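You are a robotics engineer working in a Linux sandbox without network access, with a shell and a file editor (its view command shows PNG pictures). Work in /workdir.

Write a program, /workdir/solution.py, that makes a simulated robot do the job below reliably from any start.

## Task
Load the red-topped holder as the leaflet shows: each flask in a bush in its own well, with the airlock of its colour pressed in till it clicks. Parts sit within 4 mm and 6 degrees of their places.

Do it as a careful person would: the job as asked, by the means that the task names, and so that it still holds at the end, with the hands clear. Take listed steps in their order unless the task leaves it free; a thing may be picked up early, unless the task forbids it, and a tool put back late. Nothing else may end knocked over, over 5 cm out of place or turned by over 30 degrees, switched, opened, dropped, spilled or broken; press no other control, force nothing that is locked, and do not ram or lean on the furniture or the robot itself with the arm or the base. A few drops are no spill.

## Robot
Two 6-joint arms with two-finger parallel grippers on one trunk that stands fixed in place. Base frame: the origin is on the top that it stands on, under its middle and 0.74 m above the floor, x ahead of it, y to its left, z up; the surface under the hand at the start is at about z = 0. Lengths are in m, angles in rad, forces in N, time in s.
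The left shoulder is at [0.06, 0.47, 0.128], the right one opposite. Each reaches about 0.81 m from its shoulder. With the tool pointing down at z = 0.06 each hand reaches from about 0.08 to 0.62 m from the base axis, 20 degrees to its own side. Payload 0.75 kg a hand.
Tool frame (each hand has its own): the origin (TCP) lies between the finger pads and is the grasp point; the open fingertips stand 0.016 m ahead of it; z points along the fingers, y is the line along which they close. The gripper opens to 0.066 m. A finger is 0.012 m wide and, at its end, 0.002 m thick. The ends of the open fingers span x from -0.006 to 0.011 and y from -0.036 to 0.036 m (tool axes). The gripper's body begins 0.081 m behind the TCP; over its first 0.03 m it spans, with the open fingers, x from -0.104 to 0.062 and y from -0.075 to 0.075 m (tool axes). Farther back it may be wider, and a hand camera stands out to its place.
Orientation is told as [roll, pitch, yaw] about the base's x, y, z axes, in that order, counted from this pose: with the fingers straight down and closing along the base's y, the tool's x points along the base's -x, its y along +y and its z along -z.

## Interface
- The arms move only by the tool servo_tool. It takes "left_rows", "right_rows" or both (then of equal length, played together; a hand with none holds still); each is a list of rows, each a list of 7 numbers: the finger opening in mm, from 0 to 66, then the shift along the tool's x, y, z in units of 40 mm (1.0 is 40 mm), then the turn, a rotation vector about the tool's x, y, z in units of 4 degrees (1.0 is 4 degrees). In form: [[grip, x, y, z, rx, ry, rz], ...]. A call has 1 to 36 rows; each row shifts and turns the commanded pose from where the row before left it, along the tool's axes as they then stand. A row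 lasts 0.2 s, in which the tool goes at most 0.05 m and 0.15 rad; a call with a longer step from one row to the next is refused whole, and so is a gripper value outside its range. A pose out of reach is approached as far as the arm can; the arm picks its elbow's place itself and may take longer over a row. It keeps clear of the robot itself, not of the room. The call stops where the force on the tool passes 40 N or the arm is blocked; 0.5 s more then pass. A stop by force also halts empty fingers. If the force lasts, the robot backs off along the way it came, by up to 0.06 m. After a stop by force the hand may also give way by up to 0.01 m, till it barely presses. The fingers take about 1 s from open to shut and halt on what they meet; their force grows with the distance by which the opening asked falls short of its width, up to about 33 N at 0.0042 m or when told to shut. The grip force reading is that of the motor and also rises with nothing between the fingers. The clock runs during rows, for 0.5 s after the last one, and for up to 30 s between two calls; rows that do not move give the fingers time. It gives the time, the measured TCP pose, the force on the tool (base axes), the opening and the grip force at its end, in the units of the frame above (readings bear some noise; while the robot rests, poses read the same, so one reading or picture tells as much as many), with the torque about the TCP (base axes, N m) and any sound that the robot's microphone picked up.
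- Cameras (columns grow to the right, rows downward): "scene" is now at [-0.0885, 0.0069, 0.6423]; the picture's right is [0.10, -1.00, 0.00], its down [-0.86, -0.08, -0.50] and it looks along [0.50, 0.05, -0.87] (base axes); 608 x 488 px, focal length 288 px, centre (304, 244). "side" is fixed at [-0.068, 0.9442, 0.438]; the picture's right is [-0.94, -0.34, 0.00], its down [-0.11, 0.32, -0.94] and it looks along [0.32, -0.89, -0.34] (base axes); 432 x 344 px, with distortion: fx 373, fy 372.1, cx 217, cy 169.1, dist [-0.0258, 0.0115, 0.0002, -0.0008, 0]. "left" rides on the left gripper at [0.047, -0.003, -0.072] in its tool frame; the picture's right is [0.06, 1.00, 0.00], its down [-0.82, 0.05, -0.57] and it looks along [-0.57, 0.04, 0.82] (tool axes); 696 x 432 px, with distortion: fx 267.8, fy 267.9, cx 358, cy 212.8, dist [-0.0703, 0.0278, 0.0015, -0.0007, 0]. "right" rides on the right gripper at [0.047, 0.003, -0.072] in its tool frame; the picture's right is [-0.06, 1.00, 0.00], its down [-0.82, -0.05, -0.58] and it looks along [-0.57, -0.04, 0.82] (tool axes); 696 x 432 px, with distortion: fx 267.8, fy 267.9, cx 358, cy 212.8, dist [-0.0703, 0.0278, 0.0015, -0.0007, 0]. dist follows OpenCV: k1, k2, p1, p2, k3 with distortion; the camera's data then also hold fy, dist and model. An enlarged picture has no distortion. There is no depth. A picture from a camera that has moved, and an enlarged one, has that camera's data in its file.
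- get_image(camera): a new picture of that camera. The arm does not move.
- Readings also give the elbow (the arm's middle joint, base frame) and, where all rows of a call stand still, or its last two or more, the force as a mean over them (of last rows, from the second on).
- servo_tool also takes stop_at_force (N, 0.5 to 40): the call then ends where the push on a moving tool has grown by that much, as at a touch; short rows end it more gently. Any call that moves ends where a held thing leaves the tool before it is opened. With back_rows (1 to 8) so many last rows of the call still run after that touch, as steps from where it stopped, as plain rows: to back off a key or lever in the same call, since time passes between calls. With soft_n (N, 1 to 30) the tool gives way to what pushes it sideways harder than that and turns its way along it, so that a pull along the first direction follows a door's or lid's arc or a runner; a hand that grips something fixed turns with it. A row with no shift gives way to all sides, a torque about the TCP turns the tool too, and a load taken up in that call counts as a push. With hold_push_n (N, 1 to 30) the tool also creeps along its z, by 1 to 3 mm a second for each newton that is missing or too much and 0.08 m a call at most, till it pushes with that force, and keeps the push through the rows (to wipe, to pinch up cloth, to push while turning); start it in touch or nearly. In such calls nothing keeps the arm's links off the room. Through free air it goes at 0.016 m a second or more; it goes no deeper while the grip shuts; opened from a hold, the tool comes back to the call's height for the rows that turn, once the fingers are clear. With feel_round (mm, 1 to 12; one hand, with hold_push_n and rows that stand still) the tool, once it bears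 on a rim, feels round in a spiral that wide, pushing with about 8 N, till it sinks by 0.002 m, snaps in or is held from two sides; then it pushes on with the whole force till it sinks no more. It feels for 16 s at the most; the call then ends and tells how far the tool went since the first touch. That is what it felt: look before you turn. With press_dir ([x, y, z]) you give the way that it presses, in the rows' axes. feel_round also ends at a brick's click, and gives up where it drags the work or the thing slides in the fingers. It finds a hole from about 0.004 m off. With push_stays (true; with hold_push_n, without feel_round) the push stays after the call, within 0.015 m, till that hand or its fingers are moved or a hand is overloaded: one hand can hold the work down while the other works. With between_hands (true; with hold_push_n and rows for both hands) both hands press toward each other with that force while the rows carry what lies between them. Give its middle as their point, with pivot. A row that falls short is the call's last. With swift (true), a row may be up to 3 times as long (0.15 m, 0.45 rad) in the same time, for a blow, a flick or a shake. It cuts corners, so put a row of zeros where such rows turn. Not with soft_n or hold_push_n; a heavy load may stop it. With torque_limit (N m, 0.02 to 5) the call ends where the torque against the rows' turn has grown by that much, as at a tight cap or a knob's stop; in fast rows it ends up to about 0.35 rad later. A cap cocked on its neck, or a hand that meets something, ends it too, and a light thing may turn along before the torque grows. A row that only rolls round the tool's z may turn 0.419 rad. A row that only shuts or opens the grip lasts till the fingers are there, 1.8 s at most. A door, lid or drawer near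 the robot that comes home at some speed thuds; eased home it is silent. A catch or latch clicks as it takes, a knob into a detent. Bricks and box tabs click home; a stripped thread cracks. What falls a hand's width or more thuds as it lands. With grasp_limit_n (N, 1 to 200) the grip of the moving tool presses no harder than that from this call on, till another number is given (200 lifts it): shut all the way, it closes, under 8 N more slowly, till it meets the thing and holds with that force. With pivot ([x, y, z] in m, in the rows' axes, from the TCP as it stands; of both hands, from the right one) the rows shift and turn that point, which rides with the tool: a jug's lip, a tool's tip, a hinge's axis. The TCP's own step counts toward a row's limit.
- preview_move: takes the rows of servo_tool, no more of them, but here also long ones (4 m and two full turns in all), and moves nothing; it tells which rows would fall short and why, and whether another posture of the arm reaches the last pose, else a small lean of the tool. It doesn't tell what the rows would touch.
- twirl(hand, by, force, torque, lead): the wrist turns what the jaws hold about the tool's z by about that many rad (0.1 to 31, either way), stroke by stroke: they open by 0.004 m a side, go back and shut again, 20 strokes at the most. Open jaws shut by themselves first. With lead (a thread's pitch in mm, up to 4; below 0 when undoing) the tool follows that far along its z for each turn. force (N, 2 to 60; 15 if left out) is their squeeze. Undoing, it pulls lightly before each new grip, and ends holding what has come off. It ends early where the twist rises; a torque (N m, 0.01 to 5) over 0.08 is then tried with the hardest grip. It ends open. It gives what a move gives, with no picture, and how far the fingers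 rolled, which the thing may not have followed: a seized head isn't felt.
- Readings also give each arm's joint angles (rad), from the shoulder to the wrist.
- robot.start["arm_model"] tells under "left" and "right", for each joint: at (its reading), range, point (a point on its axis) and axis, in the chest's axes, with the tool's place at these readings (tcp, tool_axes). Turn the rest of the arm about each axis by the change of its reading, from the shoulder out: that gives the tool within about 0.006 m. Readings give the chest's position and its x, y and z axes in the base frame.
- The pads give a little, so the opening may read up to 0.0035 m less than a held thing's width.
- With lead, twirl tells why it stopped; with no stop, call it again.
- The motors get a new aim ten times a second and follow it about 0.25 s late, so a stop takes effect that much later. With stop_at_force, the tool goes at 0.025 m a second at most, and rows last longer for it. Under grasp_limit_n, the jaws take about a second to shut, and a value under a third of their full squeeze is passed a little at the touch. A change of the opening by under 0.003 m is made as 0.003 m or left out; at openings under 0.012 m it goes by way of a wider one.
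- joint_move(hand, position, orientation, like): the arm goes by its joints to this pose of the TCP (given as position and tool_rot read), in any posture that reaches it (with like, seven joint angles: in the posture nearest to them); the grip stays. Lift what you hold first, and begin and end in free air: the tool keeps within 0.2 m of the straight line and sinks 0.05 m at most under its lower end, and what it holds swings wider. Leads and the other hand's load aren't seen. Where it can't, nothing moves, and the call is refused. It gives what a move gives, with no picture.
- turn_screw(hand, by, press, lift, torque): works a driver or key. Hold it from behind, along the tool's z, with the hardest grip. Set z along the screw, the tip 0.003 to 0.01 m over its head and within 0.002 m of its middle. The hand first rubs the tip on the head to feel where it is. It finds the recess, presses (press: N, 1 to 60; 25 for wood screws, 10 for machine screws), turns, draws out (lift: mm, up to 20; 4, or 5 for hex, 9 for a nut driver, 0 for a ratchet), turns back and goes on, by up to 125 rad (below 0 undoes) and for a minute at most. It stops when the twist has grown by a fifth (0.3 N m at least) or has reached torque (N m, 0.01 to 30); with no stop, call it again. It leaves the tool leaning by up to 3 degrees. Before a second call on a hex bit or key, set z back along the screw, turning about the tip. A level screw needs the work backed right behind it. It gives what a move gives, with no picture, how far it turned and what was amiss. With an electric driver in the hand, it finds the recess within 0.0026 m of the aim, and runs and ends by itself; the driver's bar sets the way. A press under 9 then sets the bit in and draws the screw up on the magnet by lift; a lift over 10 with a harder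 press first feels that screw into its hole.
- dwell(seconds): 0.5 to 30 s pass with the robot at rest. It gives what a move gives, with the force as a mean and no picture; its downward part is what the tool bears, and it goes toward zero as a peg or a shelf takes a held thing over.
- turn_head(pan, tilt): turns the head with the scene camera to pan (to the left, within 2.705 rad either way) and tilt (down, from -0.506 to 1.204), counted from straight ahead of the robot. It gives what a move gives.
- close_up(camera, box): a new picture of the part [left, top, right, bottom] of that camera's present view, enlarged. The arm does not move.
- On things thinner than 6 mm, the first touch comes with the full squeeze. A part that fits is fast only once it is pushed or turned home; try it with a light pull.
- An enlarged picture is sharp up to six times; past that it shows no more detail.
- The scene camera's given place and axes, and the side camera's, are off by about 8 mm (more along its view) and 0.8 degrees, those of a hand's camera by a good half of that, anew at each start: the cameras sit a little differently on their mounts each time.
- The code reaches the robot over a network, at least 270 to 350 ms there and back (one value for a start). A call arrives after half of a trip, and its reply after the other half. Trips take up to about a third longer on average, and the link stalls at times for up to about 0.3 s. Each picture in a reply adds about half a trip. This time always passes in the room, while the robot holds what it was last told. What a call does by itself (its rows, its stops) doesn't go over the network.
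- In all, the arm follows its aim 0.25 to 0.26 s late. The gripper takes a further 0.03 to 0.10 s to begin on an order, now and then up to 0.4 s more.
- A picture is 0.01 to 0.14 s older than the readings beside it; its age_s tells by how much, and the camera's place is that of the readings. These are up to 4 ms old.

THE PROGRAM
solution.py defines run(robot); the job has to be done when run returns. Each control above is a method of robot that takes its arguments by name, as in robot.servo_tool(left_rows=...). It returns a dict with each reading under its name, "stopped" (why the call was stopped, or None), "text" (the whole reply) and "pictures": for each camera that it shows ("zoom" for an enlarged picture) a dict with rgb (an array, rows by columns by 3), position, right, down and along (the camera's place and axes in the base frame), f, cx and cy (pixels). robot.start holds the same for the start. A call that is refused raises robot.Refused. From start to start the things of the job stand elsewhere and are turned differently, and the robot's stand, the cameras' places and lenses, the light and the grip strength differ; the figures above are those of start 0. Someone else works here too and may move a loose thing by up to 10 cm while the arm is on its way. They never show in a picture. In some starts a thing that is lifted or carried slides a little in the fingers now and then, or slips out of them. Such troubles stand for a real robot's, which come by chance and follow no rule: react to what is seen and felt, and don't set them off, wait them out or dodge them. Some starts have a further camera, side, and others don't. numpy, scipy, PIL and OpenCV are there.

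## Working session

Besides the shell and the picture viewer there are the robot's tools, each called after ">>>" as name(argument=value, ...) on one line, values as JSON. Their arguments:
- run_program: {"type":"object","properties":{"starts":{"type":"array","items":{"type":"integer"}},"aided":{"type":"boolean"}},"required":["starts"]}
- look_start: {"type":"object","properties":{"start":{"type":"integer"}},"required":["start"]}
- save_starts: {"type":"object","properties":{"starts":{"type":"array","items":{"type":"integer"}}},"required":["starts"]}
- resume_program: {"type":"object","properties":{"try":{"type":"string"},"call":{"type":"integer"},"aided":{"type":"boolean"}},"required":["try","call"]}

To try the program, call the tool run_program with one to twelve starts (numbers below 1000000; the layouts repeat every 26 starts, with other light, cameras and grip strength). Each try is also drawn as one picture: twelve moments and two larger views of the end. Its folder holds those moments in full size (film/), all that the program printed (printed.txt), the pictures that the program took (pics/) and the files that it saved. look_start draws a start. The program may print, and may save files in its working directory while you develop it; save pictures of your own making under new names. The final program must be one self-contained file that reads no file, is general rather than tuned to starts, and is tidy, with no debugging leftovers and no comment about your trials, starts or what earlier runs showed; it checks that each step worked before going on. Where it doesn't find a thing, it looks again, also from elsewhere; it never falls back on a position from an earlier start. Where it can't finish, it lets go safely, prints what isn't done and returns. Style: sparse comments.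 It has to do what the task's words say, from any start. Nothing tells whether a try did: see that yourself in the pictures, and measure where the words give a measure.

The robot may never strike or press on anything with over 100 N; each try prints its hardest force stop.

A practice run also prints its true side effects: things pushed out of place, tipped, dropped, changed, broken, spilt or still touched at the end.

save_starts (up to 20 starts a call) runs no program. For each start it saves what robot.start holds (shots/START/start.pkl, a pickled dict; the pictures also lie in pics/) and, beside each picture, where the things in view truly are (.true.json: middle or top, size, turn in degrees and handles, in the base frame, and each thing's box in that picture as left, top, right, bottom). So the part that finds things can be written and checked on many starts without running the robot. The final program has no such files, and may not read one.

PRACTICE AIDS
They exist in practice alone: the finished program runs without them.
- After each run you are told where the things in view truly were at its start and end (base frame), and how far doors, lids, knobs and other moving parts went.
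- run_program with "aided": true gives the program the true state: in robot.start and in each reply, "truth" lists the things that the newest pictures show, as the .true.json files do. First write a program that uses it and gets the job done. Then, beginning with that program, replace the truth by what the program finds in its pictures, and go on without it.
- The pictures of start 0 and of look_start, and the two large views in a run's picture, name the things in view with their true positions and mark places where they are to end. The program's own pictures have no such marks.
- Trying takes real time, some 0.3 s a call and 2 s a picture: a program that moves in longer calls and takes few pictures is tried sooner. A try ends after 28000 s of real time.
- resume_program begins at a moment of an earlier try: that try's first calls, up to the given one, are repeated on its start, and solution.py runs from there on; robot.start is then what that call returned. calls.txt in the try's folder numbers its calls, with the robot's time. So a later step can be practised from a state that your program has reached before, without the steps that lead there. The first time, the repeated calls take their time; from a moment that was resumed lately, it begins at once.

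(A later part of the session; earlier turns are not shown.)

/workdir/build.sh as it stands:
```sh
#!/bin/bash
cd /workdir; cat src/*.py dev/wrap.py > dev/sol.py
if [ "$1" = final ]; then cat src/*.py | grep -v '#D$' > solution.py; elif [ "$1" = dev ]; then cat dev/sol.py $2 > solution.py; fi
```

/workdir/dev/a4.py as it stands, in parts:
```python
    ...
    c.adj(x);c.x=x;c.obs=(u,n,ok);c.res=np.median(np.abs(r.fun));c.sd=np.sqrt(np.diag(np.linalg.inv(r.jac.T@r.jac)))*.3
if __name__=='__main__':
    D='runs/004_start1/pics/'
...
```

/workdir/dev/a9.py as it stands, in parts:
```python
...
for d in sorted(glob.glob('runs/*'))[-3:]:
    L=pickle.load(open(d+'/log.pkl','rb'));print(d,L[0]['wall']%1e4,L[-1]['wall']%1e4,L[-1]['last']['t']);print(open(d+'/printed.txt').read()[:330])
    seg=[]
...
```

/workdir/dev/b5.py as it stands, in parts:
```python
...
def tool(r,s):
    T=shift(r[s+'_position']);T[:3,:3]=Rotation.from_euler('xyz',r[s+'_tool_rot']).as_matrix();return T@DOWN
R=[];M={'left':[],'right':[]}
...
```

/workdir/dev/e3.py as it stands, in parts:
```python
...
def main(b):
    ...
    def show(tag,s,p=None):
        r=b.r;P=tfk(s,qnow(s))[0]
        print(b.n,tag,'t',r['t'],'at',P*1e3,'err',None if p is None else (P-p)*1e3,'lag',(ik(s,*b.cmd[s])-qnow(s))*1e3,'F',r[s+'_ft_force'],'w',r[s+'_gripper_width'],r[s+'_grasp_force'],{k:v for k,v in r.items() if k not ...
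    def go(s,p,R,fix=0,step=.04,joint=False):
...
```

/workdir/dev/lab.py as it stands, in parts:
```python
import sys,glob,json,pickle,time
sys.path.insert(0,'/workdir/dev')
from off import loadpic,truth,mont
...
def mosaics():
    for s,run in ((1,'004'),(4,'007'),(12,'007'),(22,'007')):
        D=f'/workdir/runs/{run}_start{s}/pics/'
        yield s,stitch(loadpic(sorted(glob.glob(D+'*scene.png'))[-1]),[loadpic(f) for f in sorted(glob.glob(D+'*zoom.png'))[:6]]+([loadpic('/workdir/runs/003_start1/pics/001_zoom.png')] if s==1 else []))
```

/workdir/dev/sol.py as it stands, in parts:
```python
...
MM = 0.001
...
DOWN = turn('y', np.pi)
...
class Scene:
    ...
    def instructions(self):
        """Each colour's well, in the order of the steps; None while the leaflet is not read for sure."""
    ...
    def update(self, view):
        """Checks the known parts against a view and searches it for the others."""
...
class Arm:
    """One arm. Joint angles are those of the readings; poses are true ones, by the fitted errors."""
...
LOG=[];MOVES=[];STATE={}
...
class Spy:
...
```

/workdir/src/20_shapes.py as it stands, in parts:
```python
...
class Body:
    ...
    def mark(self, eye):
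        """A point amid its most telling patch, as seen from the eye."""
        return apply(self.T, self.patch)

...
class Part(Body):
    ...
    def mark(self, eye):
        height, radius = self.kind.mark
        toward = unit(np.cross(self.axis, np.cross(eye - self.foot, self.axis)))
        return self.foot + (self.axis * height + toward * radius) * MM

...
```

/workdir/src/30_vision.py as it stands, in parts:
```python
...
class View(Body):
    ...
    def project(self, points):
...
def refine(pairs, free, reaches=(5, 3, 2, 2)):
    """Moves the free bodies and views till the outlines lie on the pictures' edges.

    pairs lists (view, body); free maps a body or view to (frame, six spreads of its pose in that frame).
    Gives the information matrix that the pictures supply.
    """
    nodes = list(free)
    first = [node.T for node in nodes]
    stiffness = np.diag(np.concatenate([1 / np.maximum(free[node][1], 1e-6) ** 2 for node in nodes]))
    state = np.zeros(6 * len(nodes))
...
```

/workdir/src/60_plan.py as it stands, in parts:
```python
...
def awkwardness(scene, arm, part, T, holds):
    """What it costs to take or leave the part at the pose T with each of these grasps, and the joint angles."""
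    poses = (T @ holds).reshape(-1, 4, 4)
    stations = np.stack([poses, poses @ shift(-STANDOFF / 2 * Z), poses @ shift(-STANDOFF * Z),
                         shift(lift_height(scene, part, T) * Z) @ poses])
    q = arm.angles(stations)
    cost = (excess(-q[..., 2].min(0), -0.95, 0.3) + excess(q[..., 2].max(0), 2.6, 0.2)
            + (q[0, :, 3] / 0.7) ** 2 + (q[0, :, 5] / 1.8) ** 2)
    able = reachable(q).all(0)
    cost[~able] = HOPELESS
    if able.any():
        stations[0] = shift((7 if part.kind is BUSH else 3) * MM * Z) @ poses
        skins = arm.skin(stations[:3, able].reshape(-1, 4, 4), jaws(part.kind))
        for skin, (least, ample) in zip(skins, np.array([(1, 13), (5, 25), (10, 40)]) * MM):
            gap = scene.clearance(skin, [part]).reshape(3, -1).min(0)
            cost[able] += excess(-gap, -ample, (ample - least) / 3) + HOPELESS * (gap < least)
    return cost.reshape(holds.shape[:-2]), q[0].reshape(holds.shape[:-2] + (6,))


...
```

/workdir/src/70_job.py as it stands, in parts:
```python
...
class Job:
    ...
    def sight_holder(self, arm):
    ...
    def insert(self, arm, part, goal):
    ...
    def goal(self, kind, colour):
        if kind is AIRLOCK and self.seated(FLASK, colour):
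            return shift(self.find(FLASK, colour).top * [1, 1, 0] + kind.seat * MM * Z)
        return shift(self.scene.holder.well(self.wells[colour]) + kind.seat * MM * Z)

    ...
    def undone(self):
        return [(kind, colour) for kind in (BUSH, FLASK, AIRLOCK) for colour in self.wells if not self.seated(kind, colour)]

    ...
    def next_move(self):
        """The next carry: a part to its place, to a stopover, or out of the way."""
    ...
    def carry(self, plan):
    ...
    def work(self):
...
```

```bash
cd /workdir && sed -i 's/(7 if part.kind is BUSH else 3)/(12 if part.kind is BUSH and T[2, 3] > MM else 3)/' src/60_plan.py && ./build.sh dev
```

```text
(no output)
```

>>> run_program(starts=[0], aided=true)

```text
start 0: the program ran to its end; ended at 16 s after 10 calls; force stops 0; side effects: none; picture: runs/008_start0/film.png
truly, at the start (base frame, m): well bush middle [0.089, -0.088, 0.025], turned 32.0 degrees; red banded flask middle [0.36, 0.225, 0.064], turned 123.0 degrees; well bush middle [0.348, -0.118, 0.025], turned 97.0 degrees; yellow banded flask middle [0.432, 0.236, 0.064], turned -94.0 degrees; well bush middle [0.453, -0.242, 0.025], turned 163.0 degrees; blue banded flask middle [0.206, 0.477, 0.064], turned -157.0 degrees; well bush middle [0.157, -0.363, 0.025], turned 87.0 degrees; green banded flask middle [0.387, 0.513, 0.064], turned 96.0 degrees; red topped airlock middle [0.318, -0.481, 0.04], turned -84.0 degrees; yellow topped airlock middle [0.478, -0.119, 0.04], turned 172.0 degrees; blue topped airlock middle [0.128, -0.166, 0.04], turned 100.0 degrees; green topped airlock middle [0.097, -0.228, 0.04], turned -172.0 degrees; leaflet middle [0.616, 0.184, 0.133], turned -80.0 degrees
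truly, at the end (base frame, m): well bush middle [0.089, -0.088, 0.025], turned 32.0 degrees; red banded flask middle [0.36, 0.225, 0.064], turned 123.0 degrees; well bush middle [0.348, -0.118, 0.025], turned 97.0 degrees; yellow banded flask middle [0.432, 0.236, 0.064], turned -94.0 degrees; well bush middle [0.453, -0.242, 0.025], turned 163.0 degrees; blue banded flask middle [0.206, 0.477, 0.064], turned -157.0 degrees; well bush middle [0.157, -0.363, 0.025], turned 87.0 degrees; green banded flask middle [0.387, 0.513, 0.064], turned 96.0 degrees; red topped airlock middle [0.318, -0.481, 0.04], turned -84.0 degrees; yellow topped airlock middle [0.478, -0.119, 0.04], turned 172.0 degrees; blue topped airlock middle [0.128, -0.166, 0.04], turned 100.0 degrees; green topped airlock middle [0.097, -0.228, 0.04], turned -172.0 degrees
.........................................................................................................................................................................................................................................................................................................................................................................................................................................................................................................................................................................................................................................................................................................................................................................................................................................................................................................................................................................................................................................................................................................................................................................................................................................................................................................................................................................................................................................................................................................................................................................................................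..........................................................................................................................................................................................................................................................................................................................................................................................................................................................................................................................................................................................................................................................................................................................................................................................................................................................................................................................................................................................
```

```bash
cd /workdir && grep -v '^\.\.\.' runs/008_start0/printed.txt | tail -22; cut -c1-200 runs/008_start0/calls.txt; ls runs/008_start0/pics
```

```text
[9 5] found bush 0.77 [ 156.5 -363.2   -0. ] 0.00 TRUE-off [-0.5 -0.2 -0. ] tilt 0
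[10 5] fingers left 0.96 [ 43.5   0.3 -68.1]
Traceback (most recent call last):
  File "solution.py", line 1670, in run
    try:main(Spy(robot))
        ~~~~^^^^^^^^^^^^
  File "solution.py", line 1634, in run
    job.work()
    ~~~~~~~~^^
  File "solution.py", line 1609, in work
    self.calibrate(arm)
    ~~~~~~~~~~~~~~^^^^^
  File "solution.py", line 1314, in calibrate
    self.travel(arm, poses[k])
    ~~~~~~~~~~~^^^^^^^^^^^^^^^
  File "solution.py", line 1238, in travel
    arm.follow(arm.paced(path, np.clip(8 * MM + 0.9 * gap, 10 * MM, fastest * MM)))
               ~~~~~~~~~^^^^^^^^^^^^^^^^^^^^^^^^^^^^^^^^^^^^^^^^^^^^^^^^^^^^^^^^^^
  File "solution.py", line 1050, in paced
    stride = np.minimum(stride, np.minimum(8 * MM + 0.8 * gone, 4 * MM + 0.6 * (length.sum() - gone)))
ValueError: operands could not be broadcast together with shapes (204,) (203,) 
[10 5] cpu 7.98 wall 34.99
1 2.1 s joint_move
2 3.6 s joint_move
3 5.0 s turn_head
4 5.2 s close_up
5 5.7 s close_up
6 6.2 s close_up
7 6.6 s close_up
8 7.1 s close_up
9 7.6 s close_up
10 15.7 s get_image
000_left.json
000_left.png
000_right.json
000_right.png
000_scene.json
000_scene.png
000_side.json
000_side.png
004_zoom.json
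004_zoom.png
006_zoom.json
006_zoom.png
007_zoom.json
007_zoom.png
008_zoom.json
008_zoom.png
009_zoom.json
009_zoom.png
010_zoom.json
010_zoom.png
011_left.json
011_left.png
```

```bash
cd /workdir && sed -i 's/np.clip(8 \* MM + 0.9 \* gap, /np.clip(8 * MM + 0.9 * gap[1:], /' src/70_job.py && ./build.sh dev && cat > dev/replay.py <<'EOF'
from lab import *
class End(BaseException):pass
class Replay:
    class Refused(Exception):pass
    def __init__(s,run,upto=None,fake=False):
        s.dir=glob.glob(f'/workdir/runs/{run}')[0];s.log=pickle.load(open(s.dir+'/log.pkl','rb'))[0][:upto];s.fake=fake
        F=sorted((f for f in glob.glob(s.dir+'/pics/*.png') if '/000_' not in f),key=lambda f:int(f.split('/')[-1].split('_')[0]));s.files={}
        for i,(n,k,r) in enumerate(s.log):
            for c in ([] if isinstance(r,str) else r['pictures']):
                if i==0:s.files[i,c]=s.dir+f'/pics/000_{c}.png'
                elif F:s.files[i,c]=F.pop(0);assert c in s.files[i,c]
        s.i=0;s.start=s.get(0);s.last=dict(s.start)
    def get(s,i):
        r=s.log[i][2]
        if isinstance(r,str):raise s.Refused(r)
        return dict(r,pictures={c:dict(p,rgb=cv2.imread(s.files[i,c])[:,:,::-1].copy()) for c,p in r['pictures'].items()})
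    def __getattr__(s,name):
        def f(**k):
            s.i+=1
            if s.i<len(s.log) and s.log[s.i][0]==name:r=s.get(s.i);s.last.update(r);return r
            if not s.fake:raise End(s.i,name)
            s.log=[]
            if name=='close_up':raise End()
            for a in s.job.arms:s.last[a.side+'_position']=a.command[:3,3];s.last[a.side+'_tool_rot']=Rotation.from_matrix((a.command@DOWN)[:3,:3]).as_euler('xyz');s.last[a.side+'_gripper_width']=(a.opening or s.w)*MM
            return dict(s.last,pictures=s.start['pictures'])
        return f
def replay(run,upto=None,fake=False):
    LOG.clear();R=Replay(run,upto,fake);J=R.job=Job(Spy(R));J.R=R
    try:J.work()
    except (End,GiveUp) as e:print('END',e)
    return J
if __name__=='__main__':replay(sys.argv[1])
EOF
cat > tmp/t.py <<'EOF'
import sys;sys.path.insert(0,'/workdir/dev')
from replay import *
tr=sol.trace;sol.trace=lambda *a:0
J=replay('008_start0',fake=True);sol.trace=tr
J.wells=J.scene.instructions()
ag=sol.agreement;sol.agreement=lambda v,b:ag(v,b)*0+.9
rf=sol.refine;sol.refine=lambda p,f,r=0:rf(p,{k:(v[0],v[1]*1e-3) for k,v in f.items()},(2,))
sol.slide=lambda v,b,s,bl:(1,v.project(b.mark(v.foot)))
Arm.lead=lambda s,q,p:np.zeros(6)
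for a in J.arms:J.sight_holder(a);J.sight_holder(a)
while J.undone():
    p=J.next_move();J.R.w=p.part.kind.width;t0=time.time();J.carry(p);print(time.time()-t0)
    if p.goal[2,3]:J.clicked.add(p.part)
EOF
python3 tmp/t.py 2>&1 | grep -E '===|Error|File|vantage|Trying|END|route|^[0-9]' | cut -c1-170
```

```text
END the left hand cannot make out the holder
  File "/workdir/tmp/t.py", line 10, in <module>
  File "/workdir/dev/sol.py", line 1328, in sight_holder
  File "/workdir/dev/sol.py", line 987, in look
AttributeError: 'NoneType' object has no attribute 'T'
```

```bash
cd /workdir && sed -i 's/^J.wells=/J.arms[1].find_fingers();J.wells=/' tmp/t.py && python3 tmp/t.py 2>&1 | grep -E '===|Error|File|vantage|Trying|END|route|^[0-9]' | cut -c1-170
```

```text
< truncated: earlier output is in /tmp/bash_jobs.1000/e8e0ead98929/stdout >
  67.03  -1.35  65.27   4.53]
0.2450706958770752
[1706 5] === carry red flask left [460.  80.  -0.] -> [460.  80.   0.] cost 4.02 0.00 tilt 0.30 [-43.85  30.56  67.03  -1.35  65.27   4.53]
0.2274186611175537
[1725 5] === carry red flask left [460.  80.  -0.] -> [460.  80.   0.] cost 4.02 0.00 tilt 0.30 [-43.85  30.56  67.03  -1.35  65.27   4.53]
0.18255901336669922
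[1744 5] === carry red flask left [460.  80.  -0.] -> [460.  80.   0.] cost 4.02 0.00 tilt 0.30 [-43.85  30.56  67.03  -1.35  65.27   4.53]
0.2324216365814209
[1763 5] === carry red flask left [460.  80.  -0.] -> [460.  80.   0.] cost 4.02 0.00 tilt 0.30 [-43.85  30.56  67.03  -1.35  65.27   4.53]
0.23430252075195312
[1782 5] === carry red flask left [460.  80.  -0.] -> [460.  80.   0.] cost 4.02 0.00 tilt 0.30 [-43.85  30.56  67.03  -1.35  65.27   4.53]
0.2076728343963623
[1801 5] === carry red flask left [460.  80.  -0.] -> [460.  80.   0.] cost 4.02 0.00 tilt 0.30 [-43.85  30.56  67.03  -1.35  65.27   4.53]
0.23456645011901855
[1820 5] === carry red flask left [460.  80.  -0.] -> [460.  80.   0.] cost 4.02 0.00 tilt 0.30 [-43.85  30.56  67.03  -1.35  65.27   4.53]
0.21301889419555664
[1839 5] === carry red flask left [460.  80.  -0.] -> [460.  80.   0.] cost 4.02 0.00 tilt 0.30 [-43.85  30.56  67.03  -1.35  65.27   4.53]
0.20528197288513184
[1858 5] === carry red flask left [460.  80.  -0.] -> [460.  80.   0.] cost 4.02 0.00 tilt 0.30 [-43.85  30.56  67.03  -1.35  65.27   4.53]
0.23800206184387207
[1877 5] === carry red flask left [460.  80.  -0.] -> [460.  80.   0.] cost 4.02 0.00 tilt 0.30 [-43.85  30.56  67.03  -1.35  65.27   4.53]
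0.24949860572814941
[1896 5] === carry red flask left [460.  80.  -0.] -> [460.  80.   0.] cost 4.02 0.00 tilt 0.30 [-43.85  30.56  67.03  -1.35  65.27   4.53]
0.19348382949829102
[1915 5] === carry red flask left [460.  80.  -0.] -> [460.  80.   0.] cost 4.02 0.00 tilt 0.30 [-43.85  30.56  67.03  -1.35  65.27   4.53]
0.202056884765625
[1934 5] === carry red flask left [460.  80.  -0.] -> [460.  80.   0.] cost 4.02 0.00 tilt 0.30 [-43.85  30.56  67.03  -1.35  65.27   4.53]
0.24487900733947754
[1953 5] === carry red flask left [460.  80.  -0.] -> [460.  80.   0.] cost 4.02 0.00 tilt 0.30 [-43.85  30.56  67.03  -1.35  65.27   4.53]
0.19528818130493164
[1972 5] === carry red flask left [460.  80.  -0.] -> [460.  80.   0.] cost 4.02 0.00 tilt 0.30 [-43.85  30.56  67.03  -1.35  65.27   4.53]
0.22051167488098145
[1991 5] === carry red flask left [460.  80.  -0.] -> [460.  80.   0.] cost 4.02 0.00 tilt 0.30 [-43.85  30.56  67.03  -1.35  65.27   4.53]
0.23072195053100586
[2010 5] === carry red flask left [460.  80.  -0.] -> [460.  80.   0.] cost 4.02 0.00 tilt 0.30 [-43.85  30.56  67.03  -1.35  65.27   4.53]
0.1923084259033203
[2029 5] === carry red flask left [460.  80.  -0.] -> [460.  80.   0.] cost 4.02 0.00 tilt 0.30 [-43.85  30.56  67.03  -1.35  65.27   4.53]
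0.24152803421020508
[2048 5] === carry red flask left [460.  80.  -0.] -> [460.  80.   0.] cost 4.02 0.00 tilt 0.30 [-43.85  30.56  67.03  -1.35  65.27   4.53]
0.27756643295288086
[2067 5] === carry red flask left [460.  80.  -0.] -> [460.  80.   0.] cost 4.02 0.00 tilt 0.30 [-43.85  30.56  67.03  -1.35  65.27   4.53]
0.24776268005371094
[2086 5] === carry red flask left [460.  80.  -0.] -> [460.  80.   0.] cost 4.02 0.00 tilt 0.30 [-43.85  30.56  67.03  -1.35  65.27   4.53]
0.272857666015625
[2105 5] === carry red flask left [460.  80.  -0.] -> [460.  80.   0.] cost 4.02 0.00 tilt 0.30 [-43.85  30.56  67.03  -1.35  65.27   4.53]
0.2471327781677246
[2124 5] === carry red flask left [460.  80.  -0.] -> [460.  80.   0.] cost 4.02 0.00 tilt 0.30 [-43.85  30.56  67.03  -1.35  65.27   4.53]
0.18338346481323242
[2143 5] === carry red flask left [460.  80.  -0.] -> [460.  80.   0.] cost 4.02 0.00 tilt 0.30 [-43.85  30.56  67.03  -1.35  65.27   4.53]
0.21911931037902832
[2162 5] === carry red flask left [460.  80.  -0.] -> [460.  80.   0.] cost 4.02 0.00 tilt 0.30 [-43.85  30.56  67.03  -
Still running in the background as job /tmp/bash_jobs.1000/e8e0ead98929 (pid 2214).
```

```bash
kill -- -$(cat /tmp/bash_jobs.1000/e8e0ead98929/pid); head -34 /tmp/bash_jobs.1000/e8e0ead98929/stdout | grep -v '^[0-9]'
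```

```text
END the left hand cannot make out the holder
[41 5] === carry bush right [ 451.65 -241.96   -0.  ] -> [350.98  50.03   8.  ] cost 0.33 0.01 tilt 0.30 [ 29.37  15.91 105.37   2.94  41.68  -8.54]
Trying again: the bush is not where it was seen.
[47 5] === carry bush right [ 574.86 -243.82   -0.  ] -> [350.98  50.03   8.  ] cost 0.30 0.00 tilt 0.30 [23.68 34.87 73.72  0.12 54.22 -0.37]
Trying again: the bush is not where it was seen.
[53 5] === carry bush right [ 694.02 -271.63   -0.  ] -> [350.98  50.03   8.  ] cost 3.95 1.83 tilt 0.52 [ 20.35  51.98  45.43 -12.18  54.97  24.9 ]
Trying again: the bush is not where it was seen.
[59 5] === carry bush right [ 347.71 -117.57   -0.  ] -> [265.98  50.03   8.  ] cost 0.32 0.07 tilt 0.15 [ 49.44  20.79  96.27   4.01  55.06 -24.63]
Trying again: the bush is not where it was seen.
[65 5] === carry bush right [381.41 -36.44  44.8 ] -> [350.98  50.03   8.  ] cost 0.30 0.01 tilt 0.30 [54.1  27.73 77.06 -2.12 58.13  6.95]
Trying again: the bush is not where it was seen.
[71 5] === carry bush right [548.73 -36.74   0.  ] -> [350.98  50.03   8.  ] cost 2.38 1.62 tilt 0.42 [43.98 53.86 40.1  -8.95 63.55 22.38]
Trying again: the bush is not where it was seen.
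[77 5] === carry bush right [429.83 -48.09   0.  ] -> [265.98  50.03   8.  ] cost 0.48 0.20 tilt 0.15 [50.52 42.07 59.45 -5.62 71.81 39.97]
Trying again: the bush is not where it was seen.
[83 5] === carry bush right [523.52 -85.24  -0.  ] -> [350.98  50.03   8.  ] cost 0.40 0.10 tilt 0.30 [ 38.82  43.97  57.21   3.06  61.88 -10.22]
Trying again: the bush is not where it was seen.
[89 5] === carry bush right [ 89.54 -88.59  -0.  ] -> [265.98  50.03   8.  ] cost 0.24 0.00 tilt 0.15 [ 85.69   8.69 114.61  -0.34  48.11   1.9 ]
Trying again: the bush is not where it was seen.
[95 5] === carry bush right [ 156.52 -363.24   -0.  ] -> [265.99 -34.97   8.  ] cost 0.65 0.20 tilt 0.00 [ 47.89 -31.36 154.15  -0.    57.21  -0.11]
Trying again: the bush is not where it was seen.
[101 5] === carry bush right [ 252.49 -317.3    -0.  ] -> [265.99 -34.97   8.  ] cost 0.23 0.00 tilt 0.15 [ 38.73 -15.   142.43  -0.59  43.99   3.12]
Trying again: the bush is not where it was seen.
```

```bash
cd /workdir && sed -i 's/^while J.undone():/for _ in range(14):/' tmp/t.py && timeout 100 python3 tmp/t.py 2>&1 | head -12 | cut -c1-200
```

```text
END the left hand cannot make out the holder
[37 5] fingers right 0.00 [-88.8  26.5  26.1]
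[37 5] votes (3, 1, 2, 4) [47.25 59.31 34.4  42.86] [ 47.25  59.31 -15.    42.86]
[37 5] votes (0, 1, 3, 2) [35.12 41.67 11.81 22.61] [ 35.12  41.67 -15.   -15.  ]
[38 5] sight 0.90 [-0. -0. -0.  0. -0.  0.] left [-0. -0. -0.  0. -0.  0.]
[39 5] sight 0.90 [-0. -0. -0.  0. -0.  0.] left [-0. -0. -0.  0. -0.  0.]
[40 5] sight 0.90 [-0. -0.  0. -0. -0.  0.] left [-0. -0.  0. -0. -0.  0.]
[41 5] sight 0.90 [-0. -0.  0. -0. -0.  0.] left [-0. -0.  0. -0. -0.  0.]
[41 5] === carry bush right [ 451.65 -241.96   -0.  ] -> [350.98  50.03   8.  ] cost 0.33 0.01 tilt 0.30 [ 29.37  15.91 105.37   2.94  41.68  -8.54]
[43 5] spot bush 0.90 [84.11 78.16 11.23] 0.00 TRUE-off [82.75 78.2  11.23] tilt 0
[43 5] found bush 0.90 [ 574.86 -243.82   -0.  ] 0.00 TRUE-off [121.86  -1.82  -0.  ] tilt 0
Trying again: the bush is not where it was seen.
```

```bash
cd /workdir && sed -i 's/^J.arms\[1\].find_fingers();/J.link.reading=dict(J.R.start);a=J.arms[1];a.picture=lambda:J.R.start["pictures"]["right"];a.find_fingers();a.grip(66);/' tmp/t.py && timeout 200 python3 tmp/t.py 2>&1 | grep -E '===|Error|File|vantage|Trying|END|route' | cut -c1-150 | head -40
```

```text
END the left hand cannot make out the holder
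[39 5] === carry bush right [ 451.65 -241.96   -0.  ] -> [350.98  50.03   8.  ] cost 0.33 0.01 tilt 0.30 [ 29.37  15.91 105.37   2.94  41.68  -8.54]
[44 5] vantage [0. 0. 0.] 96.00 96.00
[53 5] === carry bush right [ 347.71 -117.57   -0.  ] -> [265.98  50.03   8.  ] cost 0.32 0.07 tilt 0.15 [ 49.44  20.79  96.27   4.01  55.06 -24.63]
[58 5] vantage [0. 0. 0.] 100.00 100.00
[67 5] === carry bush right [ 156.52 -363.24   -0.  ] -> [265.99 -34.97   8.  ] cost 0.65 0.20 tilt 0.00 [ 47.89 -31.36 154.15  -0.    57.21  -0.11]
[72 5] vantage [0. 0. 0.] 100.00 100.00
[81 5] === carry bush left [ 89.54 -88.59  -0.  ] -> [350.98 135.03   8.  ] cost 0.35 0.04 tilt 0.15 [-87.74  40.52  62.28   2.49  68.93 -16.47]
[88 5] vantage [0. 0. 0.] 100.00 100.00
[98 5] === carry red flask left [359.34 225.28   0.  ] -> [350.98 135.03   6.  ] cost 0.02 0.00 tilt 0.30 [-40.01  -1.36 113.42   1.74  51.04  -4.87]
[105 5] vantage [ 0.  0. 25.] 64.00 62.00
[117 5] === carry yellow flask left [430.88 235.98   0.  ] -> [265.98  50.03   6.  ] cost 0.03 0.00 tilt 0.30 [-31.78   7.7  101.92  -1.41  53.38   4.
[124 5] vantage [0. 0. 0.] 57.00 57.00
[134 5] === carry blue flask left [206.01 477.91   0.  ] -> [350.98  50.03   6.  ] cost 0.07 0.00 tilt 0.15 [  3.31 -46.18 146.89  -0.33  70.87   3.41
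[141 5] vantage [0. 0. 0.] 72.00 72.00
[151 5] === carry green flask left [386.31 512.6    0.  ] -> [265.99 -34.97   6.  ] cost 0.05 0.01 tilt 0.30 [  8.62 -12.02 125.05  -2.89  49.97  10.2
[158 5] vantage [0. 0. 0.] 68.00 68.00
[168 5] === carry yellow airlock right [ 475.97 -118.95   -0.  ] -> [265.98  50.03 120.  ] cost 0.29 0.00 tilt 0.30 [40.65 29.92 77.91 -1.68 55.05  5.
[173 5] vantage [0. 0. 0.] 100.00 100.00
[187 5] === carry blue airlock left [ 127.48 -165.85   -0.  ] -> [350.98  50.03 120.  ] cost 0.66 0.25 tilt 0.42 [-83.93  47.08  48.76  -0.03  60.09  
[194 5] vantage [-30.31 -17.5    0.  ] 86.00 69.00
[211 5] === carry green airlock right [  96.86 -227.64   -0.  ] -> [265.99 -34.97 120.  ] cost 0.07 0.00 tilt 0.30 [ 80.54 -23.7  145.97   1.57  40.58
[216 5] vantage [0. 0. 0.] 100.00 100.00
[230 5] === carry red airlock right [ 317.47 -480.26   -0.  ] -> [ 100. -120.    0.] cost 4.46 0.00 tilt 0.30 [ -2.94 -20.97 143.88   1.35  39.93  -3.
[246 5] === carry red airlock left [ 100. -120.   -0.] -> [350.98 135.03 120.  ] cost 0.02 0.00 tilt 0.30 [-86.35  40.01  60.17   0.78  62.64  -2.6 ]
[253 5] vantage [0. 0. 0.] 98.00 98.00
  File "/workdir/tmp/t.py", line 12, in <module>
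  File "/workdir/dev/sol.py", line 1569, in next_move
IndexError: list index out of range
```

>>> run_program(starts=[0], aided=true)

```text
start 0: the program ran to its end; ended at 634 s after 412 calls; force stops 0; side effects: none; picture: runs/009_start0/film.png
truly, at the start (base frame, m): well bush middle [0.089, -0.088, 0.025], turned 32.0 degrees; red banded flask middle [0.36, 0.225, 0.064], turned 123.0 degrees; well bush middle [0.348, -0.118, 0.025], turned 97.0 degrees; yellow banded flask middle [0.432, 0.236, 0.064], turned -94.0 degrees; well bush middle [0.453, -0.242, 0.025], turned 163.0 degrees; blue banded flask middle [0.206, 0.477, 0.064], turned -157.0 degrees; well bush middle [0.157, -0.363, 0.025], turned 87.0 degrees; green banded flask middle [0.387, 0.513, 0.064], turned 96.0 degrees; red topped airlock middle [0.318, -0.481, 0.04], turned -84.0 degrees; yellow topped airlock middle [0.478, -0.119, 0.04], turned 172.0 degrees; blue topped airlock middle [0.128, -0.166, 0.04], turned 100.0 degrees; green topped airlock middle [0.097, -0.228, 0.04], turned -172.0 degrees; leaflet middle [0.616, 0.184, 0.133], turned -80.0 degrees
truly, at the end (base frame, m): well bush middle [0.351, 0.135, 0.033], turned 46.0 degrees; red banded flask middle [0.352, 0.135, 0.07], turned 113.0 degrees; well bush middle [0.267, 0.05, 0.033], turned 102.0 degrees; yellow banded flask middle [0.267, 0.049, 0.07], turned -130.0 degrees; well bush middle [0.35, 0.05, 0.033], turned -162.0 degrees; blue banded flask middle [0.35, 0.05, 0.07], turned 143.0 degrees; well bush middle [0.266, -0.034, 0.033], turned 102.0 degrees; green banded flask middle [0.266, -0.033, 0.07], turned 19.0 degrees; red topped airlock middle [0.352, 0.135, 0.16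], turned 37.0 degrees; yellow topped airlock middle [0.267, 0.049, 0.16], turned -152.0 degrees; blue topped airlock middle [0.35, 0.05, 0.16], turned 126.0 degrees; green topped airlock middle [0.266, -0.033, 0.16], turned 177.0 degrees
.................................................................................................................................................................................................................................................................................................................................................................................................................................................................................................................................................................................................................................................................................................................................................................................................................................................................................................................................................................................................................................................................................................................................................................................................................................................................................................................................................................................................................................................................................................................................................................................................................................................................................................................................................................................................................................................................................................................................................................................................................................................................................................................................................................................................................................................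..................................................................................................................................................................................................................................................................................................................................................
```

```bash
cd /workdir; grep -v '^\.\.\.' runs/009_start0/printed.txt | grep -vE 'found|votes|fixture' | sed 's/  */ /g; s/TRUE-off/T/' | cut -c1-170 > tmp/o; wc tmp/o; head -125 tmp/o
```

```text
  183  2524 11658 tmp/o
[10 5] fingers left 0.96 [ 43.5 0.3 -68.1]
[12 19] sight 1.00 [ 1.4 3.6 -0.6 6.8 17.5 58.3] left [-0.4 0.8 -0.5 1.9 1. 0.2]
[14 23] sight 0.98 [ 1.3 0.7 3.8 5.7 -0.4 1.5] left [ 0.7 -0.5 1.3 -0.8 -2. -0.3]
[16 28] sight 0.99 [ 0.1 1.3 0.2 4. -1.7 -6.8] left [ 0.6 0.8 -0.6 1.7 -1.2 -3.4]
[18 32] sight 0.78 [ 0.1 -3.4 0.8 -3.7 -1.2 -0. ] left [-0.1 -1.2 0.2 -2.6 -0.1 -0.8]
[20 38] sight 0.99 [ 1.4 -1.7 0.1 -6.5 -5.1 -3.5] left [ 1.4 -1.3 -0.3 -4.3 -3.8 -2.4]
[22 43] sight 0.95 [ 2.1 0.4 -0.1 1.6 -4.2 -4.7] left [ 1.2 0.7 -0.2 0.9 -2.4 -3.2]
[22 43] errors [-14.4 1.1 -5.1 42.9 7.2 31.7 0.7 -1.9 -0. 3.5 0.1 -0.2 -0. -0.2 0.5 -0.3 1. 0.9]
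[25 49] fingers right 1.00 [ 51.3 2.3 -73.3]
[27 53] sight 0.95 [ -3.5 -1.3 0.5 -46.1 -38.5 -108.1] left [ 3.5 -2.5 -1.1 -7.1 -5. -2.1]
[29 57] sight 0.90 [ 6.5 -1.1 1.8 -5.5 -7.2 -8.1] left [ 3.1 -1.3 2. -3.5 -5.2 -3.1]
[31 61] sight 0.95 [ 4.7 -7.4 -4. -7.8 -14.7 1.3] left [ 1.9 -1.7 -1.5 -5.3 -6.3 0.5]
[33 66] sight 0.83 [ 7.4 1.5 4.2 7.4 -9.4 11.4] left [ 3.7 -1.6 0.3 -1.4 -7.7 3.4]
[35 71] sight 0.89 [-2.4 0.3 3.2 -0.6 1.3 1.1] left [-0.5 -0.9 0.8 -1.9 -0.4 -0.2]
[37 75] sight 0.99 [-1.5 0.1 -1.1 -5.5 1.7 1.9] left [-1.2 -0. -1.1 -3.7 2.1 2.3]
[37 75] errors [ 33.9 2.8 -3.8 -105.2 -22.3 -4.9 -4.4 3.6 -0.2 -5.5 -1.4 0.4 -0.7 -0.2 0.5 3.3 -2.8 -0.1]
The leaflet says: red in A2, yellow in B1, blue in B2, green in C1.
[45 82] === carry bush right [ 451.6 -242. -0. ] -> [351. 50. 8.] cost 0.35 0.02 tilt 0.30 [ 28.2 15.9 105.1 4. 43.3 7.8]
[47 90] spot bush 0.85 [ 2.9 -0.4 -0.4] 0.15 T [ 1.5 -0.3 -0.4] tilt 0
[49 95] at grasp [0.7 0.4 1.8] [0.5 0.5 0.6]
[50 96] gripped 57.00
[52 98] load bush 0.68 [ -0.3 -0.3 -0.5 1.1 -13.1 -0.3] T [ 1.8 0.6 -0.8] tilt 1
[52 98] vantage [0. 0. 0.] 97.00 97.00
[54 102] load bush 0.70 [-0.2 0.3 0.4 3.4 2.5 -1.1] T [0.7 1.3 0.7] tilt 1
[54 102] aim True 0.85 0.85 0.31 [1. 1.1 1.4]
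[58 108] over [-0.4 0. 42.2] [ 3.1 4.6 -1.4]
[59 109] in [-0.5 1.3 29.6] [0. 1.5 2.9]
[60 111] home [-0.3 0.5 4.6] [ 0.2 -0.3 0.8]
[71 122] === carry bush right [ 347.7 -117.6 -0. ] -> [266. 50. 8.] cost 0.41 0.13 tilt 0.15 [ 46.6 20.4 96.4 10.6 56.7 -25.5]
[73 130] spot bush 0.78 [ 0.8 0.6 -1.4] 0.79 T [ 0.5 0.7 -1.4] tilt 0
[79 139] at grasp [-1. -0.9 0.5] [0.6 0.2 2. ]
[80 141] gripped 58.20
[82 144] load bush 0.69 [-1.1 0.5 -0.8 7.6 -7. -1.2] T [ 0.4 1.4 -1.2] tilt 0
[82 144] vantage [0. 0. 0.] 100.00 100.00
[84 147] load bush 0.68 [ 0.2 -0.1 -0.2 -2.4 1.5 0.3] T [-0.4 1.9 -1.2] tilt 1
[84 147] aim True 0.78 0.78 0.37 [0.4 1. 0.1]
[85 149] over [ 0.4 -0.4 42.5] [0. 1.6 1.4]
[86 151] in [-0.6 0.7 28.3] [0.3 0.9 1.9]
[87 152] home [-0.3 0.8 3.2] [-0.2 1.3 3. ]
[98 163] === carry bush right [ 156.5 -363.2 -0. ] -> [266. -35. 8.] cost 0.71 0.24 tilt 0.00 [ 43.3 -31.7 154.2 6.6 58.8 -2.7]
[100 170] spot bush 0.75 [ 0.5 -0.3 -0.1] 0.25 T [ 0.1 -0.6 -0.1] tilt 0
[104 177] at grasp [0.5 0.4 1.1] [0.3 0. 2. ]
[105 179] gripped 57.60
[107 180] load bush 0.55 [ -0.7 -0.1 -0.2 -7. -11. 0.2] T [ 0.9 -0.1 -0.6] tilt 0
[107 180] vantage [0. 0. 0.] 100.00 100.00
[109 185] load bush 0.81 [ 0. -0. 0.2 2.9 9.9 0. ] T [0.5 1. 0.2] tilt 1
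[109 185] aim True 0.79 0.79 0.52 [ 1.1 1.2 -0.6]
[114 192] over [-0. 0.8 42.9] [2.6 5.9 0. ]
[115 194] in [-0.3 -1.2 27.8] [0.8 0.9 1.8]
[116 195] home [ 0. -1.5 1.2] [1.4 1.2 1.6]
[127 206] === carry bush left [ 89.6 -88.6 -0. ] -> [351. 135. 8.] cost 0.36 0.04 tilt 0.15 [-87. 39.7 63.5 0. 68.1 -18.4]
[129 214] spot bush 0.80 [-0.7 -0.1 -0.3] 0.69 T [-0. -0.9 -0.3] tilt 0
[132 220] at grasp [-1.1 -0.9 -0. ] [-0.4 -0.6 1.3]
[133 222] gripped 56.30
[135 223] load bush 0.65 [-0.6 0.1 -0.9 3.6 -0.5 -0.6] T [-0.6 -0.7 -0.8] tilt 0
[135 223] vantage [0. 0. 0.] 100.00 100.00
[137 228] load bush 0.78 [ 0.1 -0. 0.1 -0.3 9.8 -0. ] T [-0.1 -1.1 0. ] tilt 1
[137 228] aim True 0.75 0.75 0.33 [ 0.9 -0.7 0.3]
[139 231] over [ 0.6 -0.3 42. ] [ 4. -4.7 -1. ]
[140 233] in [ 0.5 -0. 30.7] [ 0.1 -0.5 2.3]
[141 235] home [-0.3 -0.8 5.3] [0.5 0. 1.6]
[152 245] === carry red flask left [359.3 225. 0. ] -> [351. 135. 6.] cost 0.03 0.00 tilt 0.30 [-38.8 -2. 114.2 -1.1 50.5 -6.2]
[154 251] spot red flask 0.88 [0.8 0.1 0.8] 0.21 T [ 0.5 -0.3 0.8] tilt 0
[156 255] at grasp [0.2 0.1 0. ] [-0.4 0.3 2.3]
[157 257] gripped 26.90
[159 259] load red flask 0.89 [-0.7 0.1 -1.1 7. 0.3 -2.2] T [ 0.3 -1.1 0.6] tilt 1
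[159 259] vantage [26.1 23.3 25. ] 64.80 63.00
[161 262] load red flask 0.87 [ 0.1 -0. 0.1 -1.3 -0.6 0.4] T [ 0. -0.6 0.9] tilt 0
[161 262] aim True 0.80 0.80 0.26 [0.6 0.1 0.6]
[163 264] load red flask 0.87 [ 0. 0. -0.1 -0.9 -0.6 0.3] T [ 0.7 -0.4 0.6] tilt 0
[168 271] over [ 0.3 -0.5 57. ] [-2.9 3.7 -2.7]
[169 273] in [-0. -0.1 44.6] [0.5 0.4 0.1]
[170 275] home [ 0.2 -1.2 0.4] [-0.1 0.7 0.1]
[181 284] === carry yellow flask left [429.9 236.4 0. ] -> [266. 50. 6.] cost 0.04 0.02 tilt 0.30 [-32.4 7.5 102.1 0.7 53.8 -12.6]
[183 291] spot yellow flask 0.80 [ 1. -0.1 0.3] 0.11 T [-0.1 -0.4 0.3] tilt 0
[186 296] at grasp [-0.5 0.2 1. ] [-0.3 -0.3 2.8]
[187 298] gripped 26.90
[189 299] load yellow flask 0.87 [-0.5 0.1 -0.7 10.5 -4.4 -3.3] T [ 0.4 -0.5 0.6] tilt 1
[189 299] vantage [0. 0. 0.] 64.00 64.00
[191 304] load yellow flask 0.87 [ 0. 0. 0. 2.6 0.5 -0.8] T [-0.1 -0.8 0.8] tilt 0
[191 304] aim True 0.66 0.66 0.21 [ 0.4 -0.9 0.3]
[193 307] over [ 0.6 -0. 57. ] [-1.3 3.8 -3.2]
[194 309] in [ 0. 0.8 45.4] [ 1. -1.1 0. ]
[195 311] home [ 1.8 -0.1 3.6] [ 0.3 -0.1 0.5]
[206 321] track yellow flask 0.79 [ 2.3 0.7 -0. ] T [ 0.3 -0.3 -0. ] tilt 0
[206 321] === carry blue flask left [206. 477.9 0. ] -> [351. 50. 6.] cost 0.08 0.01 tilt 0.15 [ 5.5 -46.5 147.2 -3.2 70.7 3. ]
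[208 327] spot blue flask 0.76 [ 0.1 -0.4 0.4] 0.13 T [0.4 0. 0.4] tilt 0
[210 331] at grasp [-0.3 -0. 1. ] [-1.7 -0.1 2.3]
[211 333] gripped 27.20
[213 334] load blue flask 0.82 [-0.3 0. -0.2 -0.8 -2.1 0.1] T [ 0.8 -1. 0.5] tilt 0
[213 334] vantage [0. 0. 0.] 68.00 68.00
[215 341] load blue flask 0.81 [ 0.1 -0. -0.1 -0.8 0.1 0.1] T [-0.4 -0.2 -0.1] tilt 0
[215 341] aim True 0.61 0.61 0.21 [-0. -0.2 0.7]
[218 345] over [-0.1 -0.3 56.5] [-2.1 3.1 -4.1]
[219 347] in [ 0.1 -0.4 45.3] [ 0.5 -0.4 -0.1]
[220 349] home [-0.4 -0.3 0.4] [ 0.6 -0.9 -0.1]
[231 359] === carry green flask left [386.5 512.8 0. ] -> [266. -35. 6.] cost 0.04 0.01 tilt 0.30 [ 7.5 -12.4 125.6 -0.1 49.4 -8.4]
[233 365] spot green flask 0.80 [1.4 0.2 0.3] 0.01 T [ 0.7 -0.9 0.3] tilt 0
[235 369] at grasp [-0.5 -0.1 -1.8] [ 0.1 -1.3 1.3]
[236 370] gripped 27.20
[238 372] load green flask 0.84 [ 0.1 0. -0.3 -1.3 -2.3 0.4] T [ 1.1 -0.5 0.6] tilt 0
[238 372] vantage [0. 0. 0.] 69.00 69.00
[240 380] load green flask 0.79 [ 0.1 -0. 0.2 1.4 0.7 -0.4] T [-0.9 -0.8 0.1] tilt 0
[240 380] aim True 0.84 0.84 0.22 [-0.1 -0.9 -0.2]
[245 387] over [ 1.3 -2.2 58.1] [0.1 0.6 0.8]
[246 388] in [-0.8 1.9 42.2] [ 0.3 1. -0.8]
[247 390] home [-0.2 -0.4 0.4] [ 0.2 -1.5 9.6]
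[258 401] track green flask 0.76 [-0.7 1.9 0. ] T [ 0.3 -0. -0. ] tilt 0
[258 401] === carry yellow airlock right [ 476. -118.9 -0. ] -> [268.4 51. 120. ] cost 0.32 0.02 tilt 0.30 [37.9 29.7 77.8 5.2 56.6 4.5]
[260 408] spot yellow airlock 0.93 [ 3.1 0.5 -2.4] 0.21 T [ 1. 0.5 -2.9] tilt 0
[265 416] at grasp [-2. -0.9 -1.2] [0. 0.3 2.3]
[267 419] gripped 30.40
[269 421] load yellow airlock 0.92 [ -1. -0.2 0.7 0.2 -103.1 0. ] T [ 5.1 3.4 -2.6] tilt 0
Trying again: the yellow airlock cannot go in as it is held.
[271 423] load yellow airlock 0.96 [-0. -0.1 0.1 6.1 1.5 -1.1] T [ 5.1 2.8 -3. ] tilt 0
[273 425] load yellow airlock 0.91 [ 0.6 0.2 -1.8 -0.3 103.9 0.2] T [ 1.6 0.8 -1.1] tilt 5
[274 428] down 6 [479. -80.7 4. ] [ 5.7 4.4 -0.5]
[275 429] down 0 [480.7 -78.5 0.2] [0.2 0.2 1.3]
[276 430] down -3 [480.9 -78.3 -0.4] [ 2.6 3.5 -0.6]
[287 441] track yellow airlock 0.91 [-2.9 0.2 -0. ] T [-1.4 -0.1 -0.5] tilt 0
[287 441] === carry yellow airlock right [478.6 -78.1 -0. ] -> [268.4 51. 120. ] cost 0.31 0.02 tilt 0.30 [41.2 35.7 67.4 4.1 61.2 8.2]
[289 449] spot yellow airlock 0.97 [ 3. 0.4 -2.1] 0.31 T [ 1.5 0.2 -2.6] tilt 0
[291 453] at grasp [ 0.8 -0.9 -0.5] [-4. -4.3 0.1]
[292 455] gripped 30.40
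[294 456] load yellow airlock 0.91 [ 0.3 -0.3 -0.8 -20.5 1.4 6.2] T [ 1.7 0.9 -1.6] tilt 1
```

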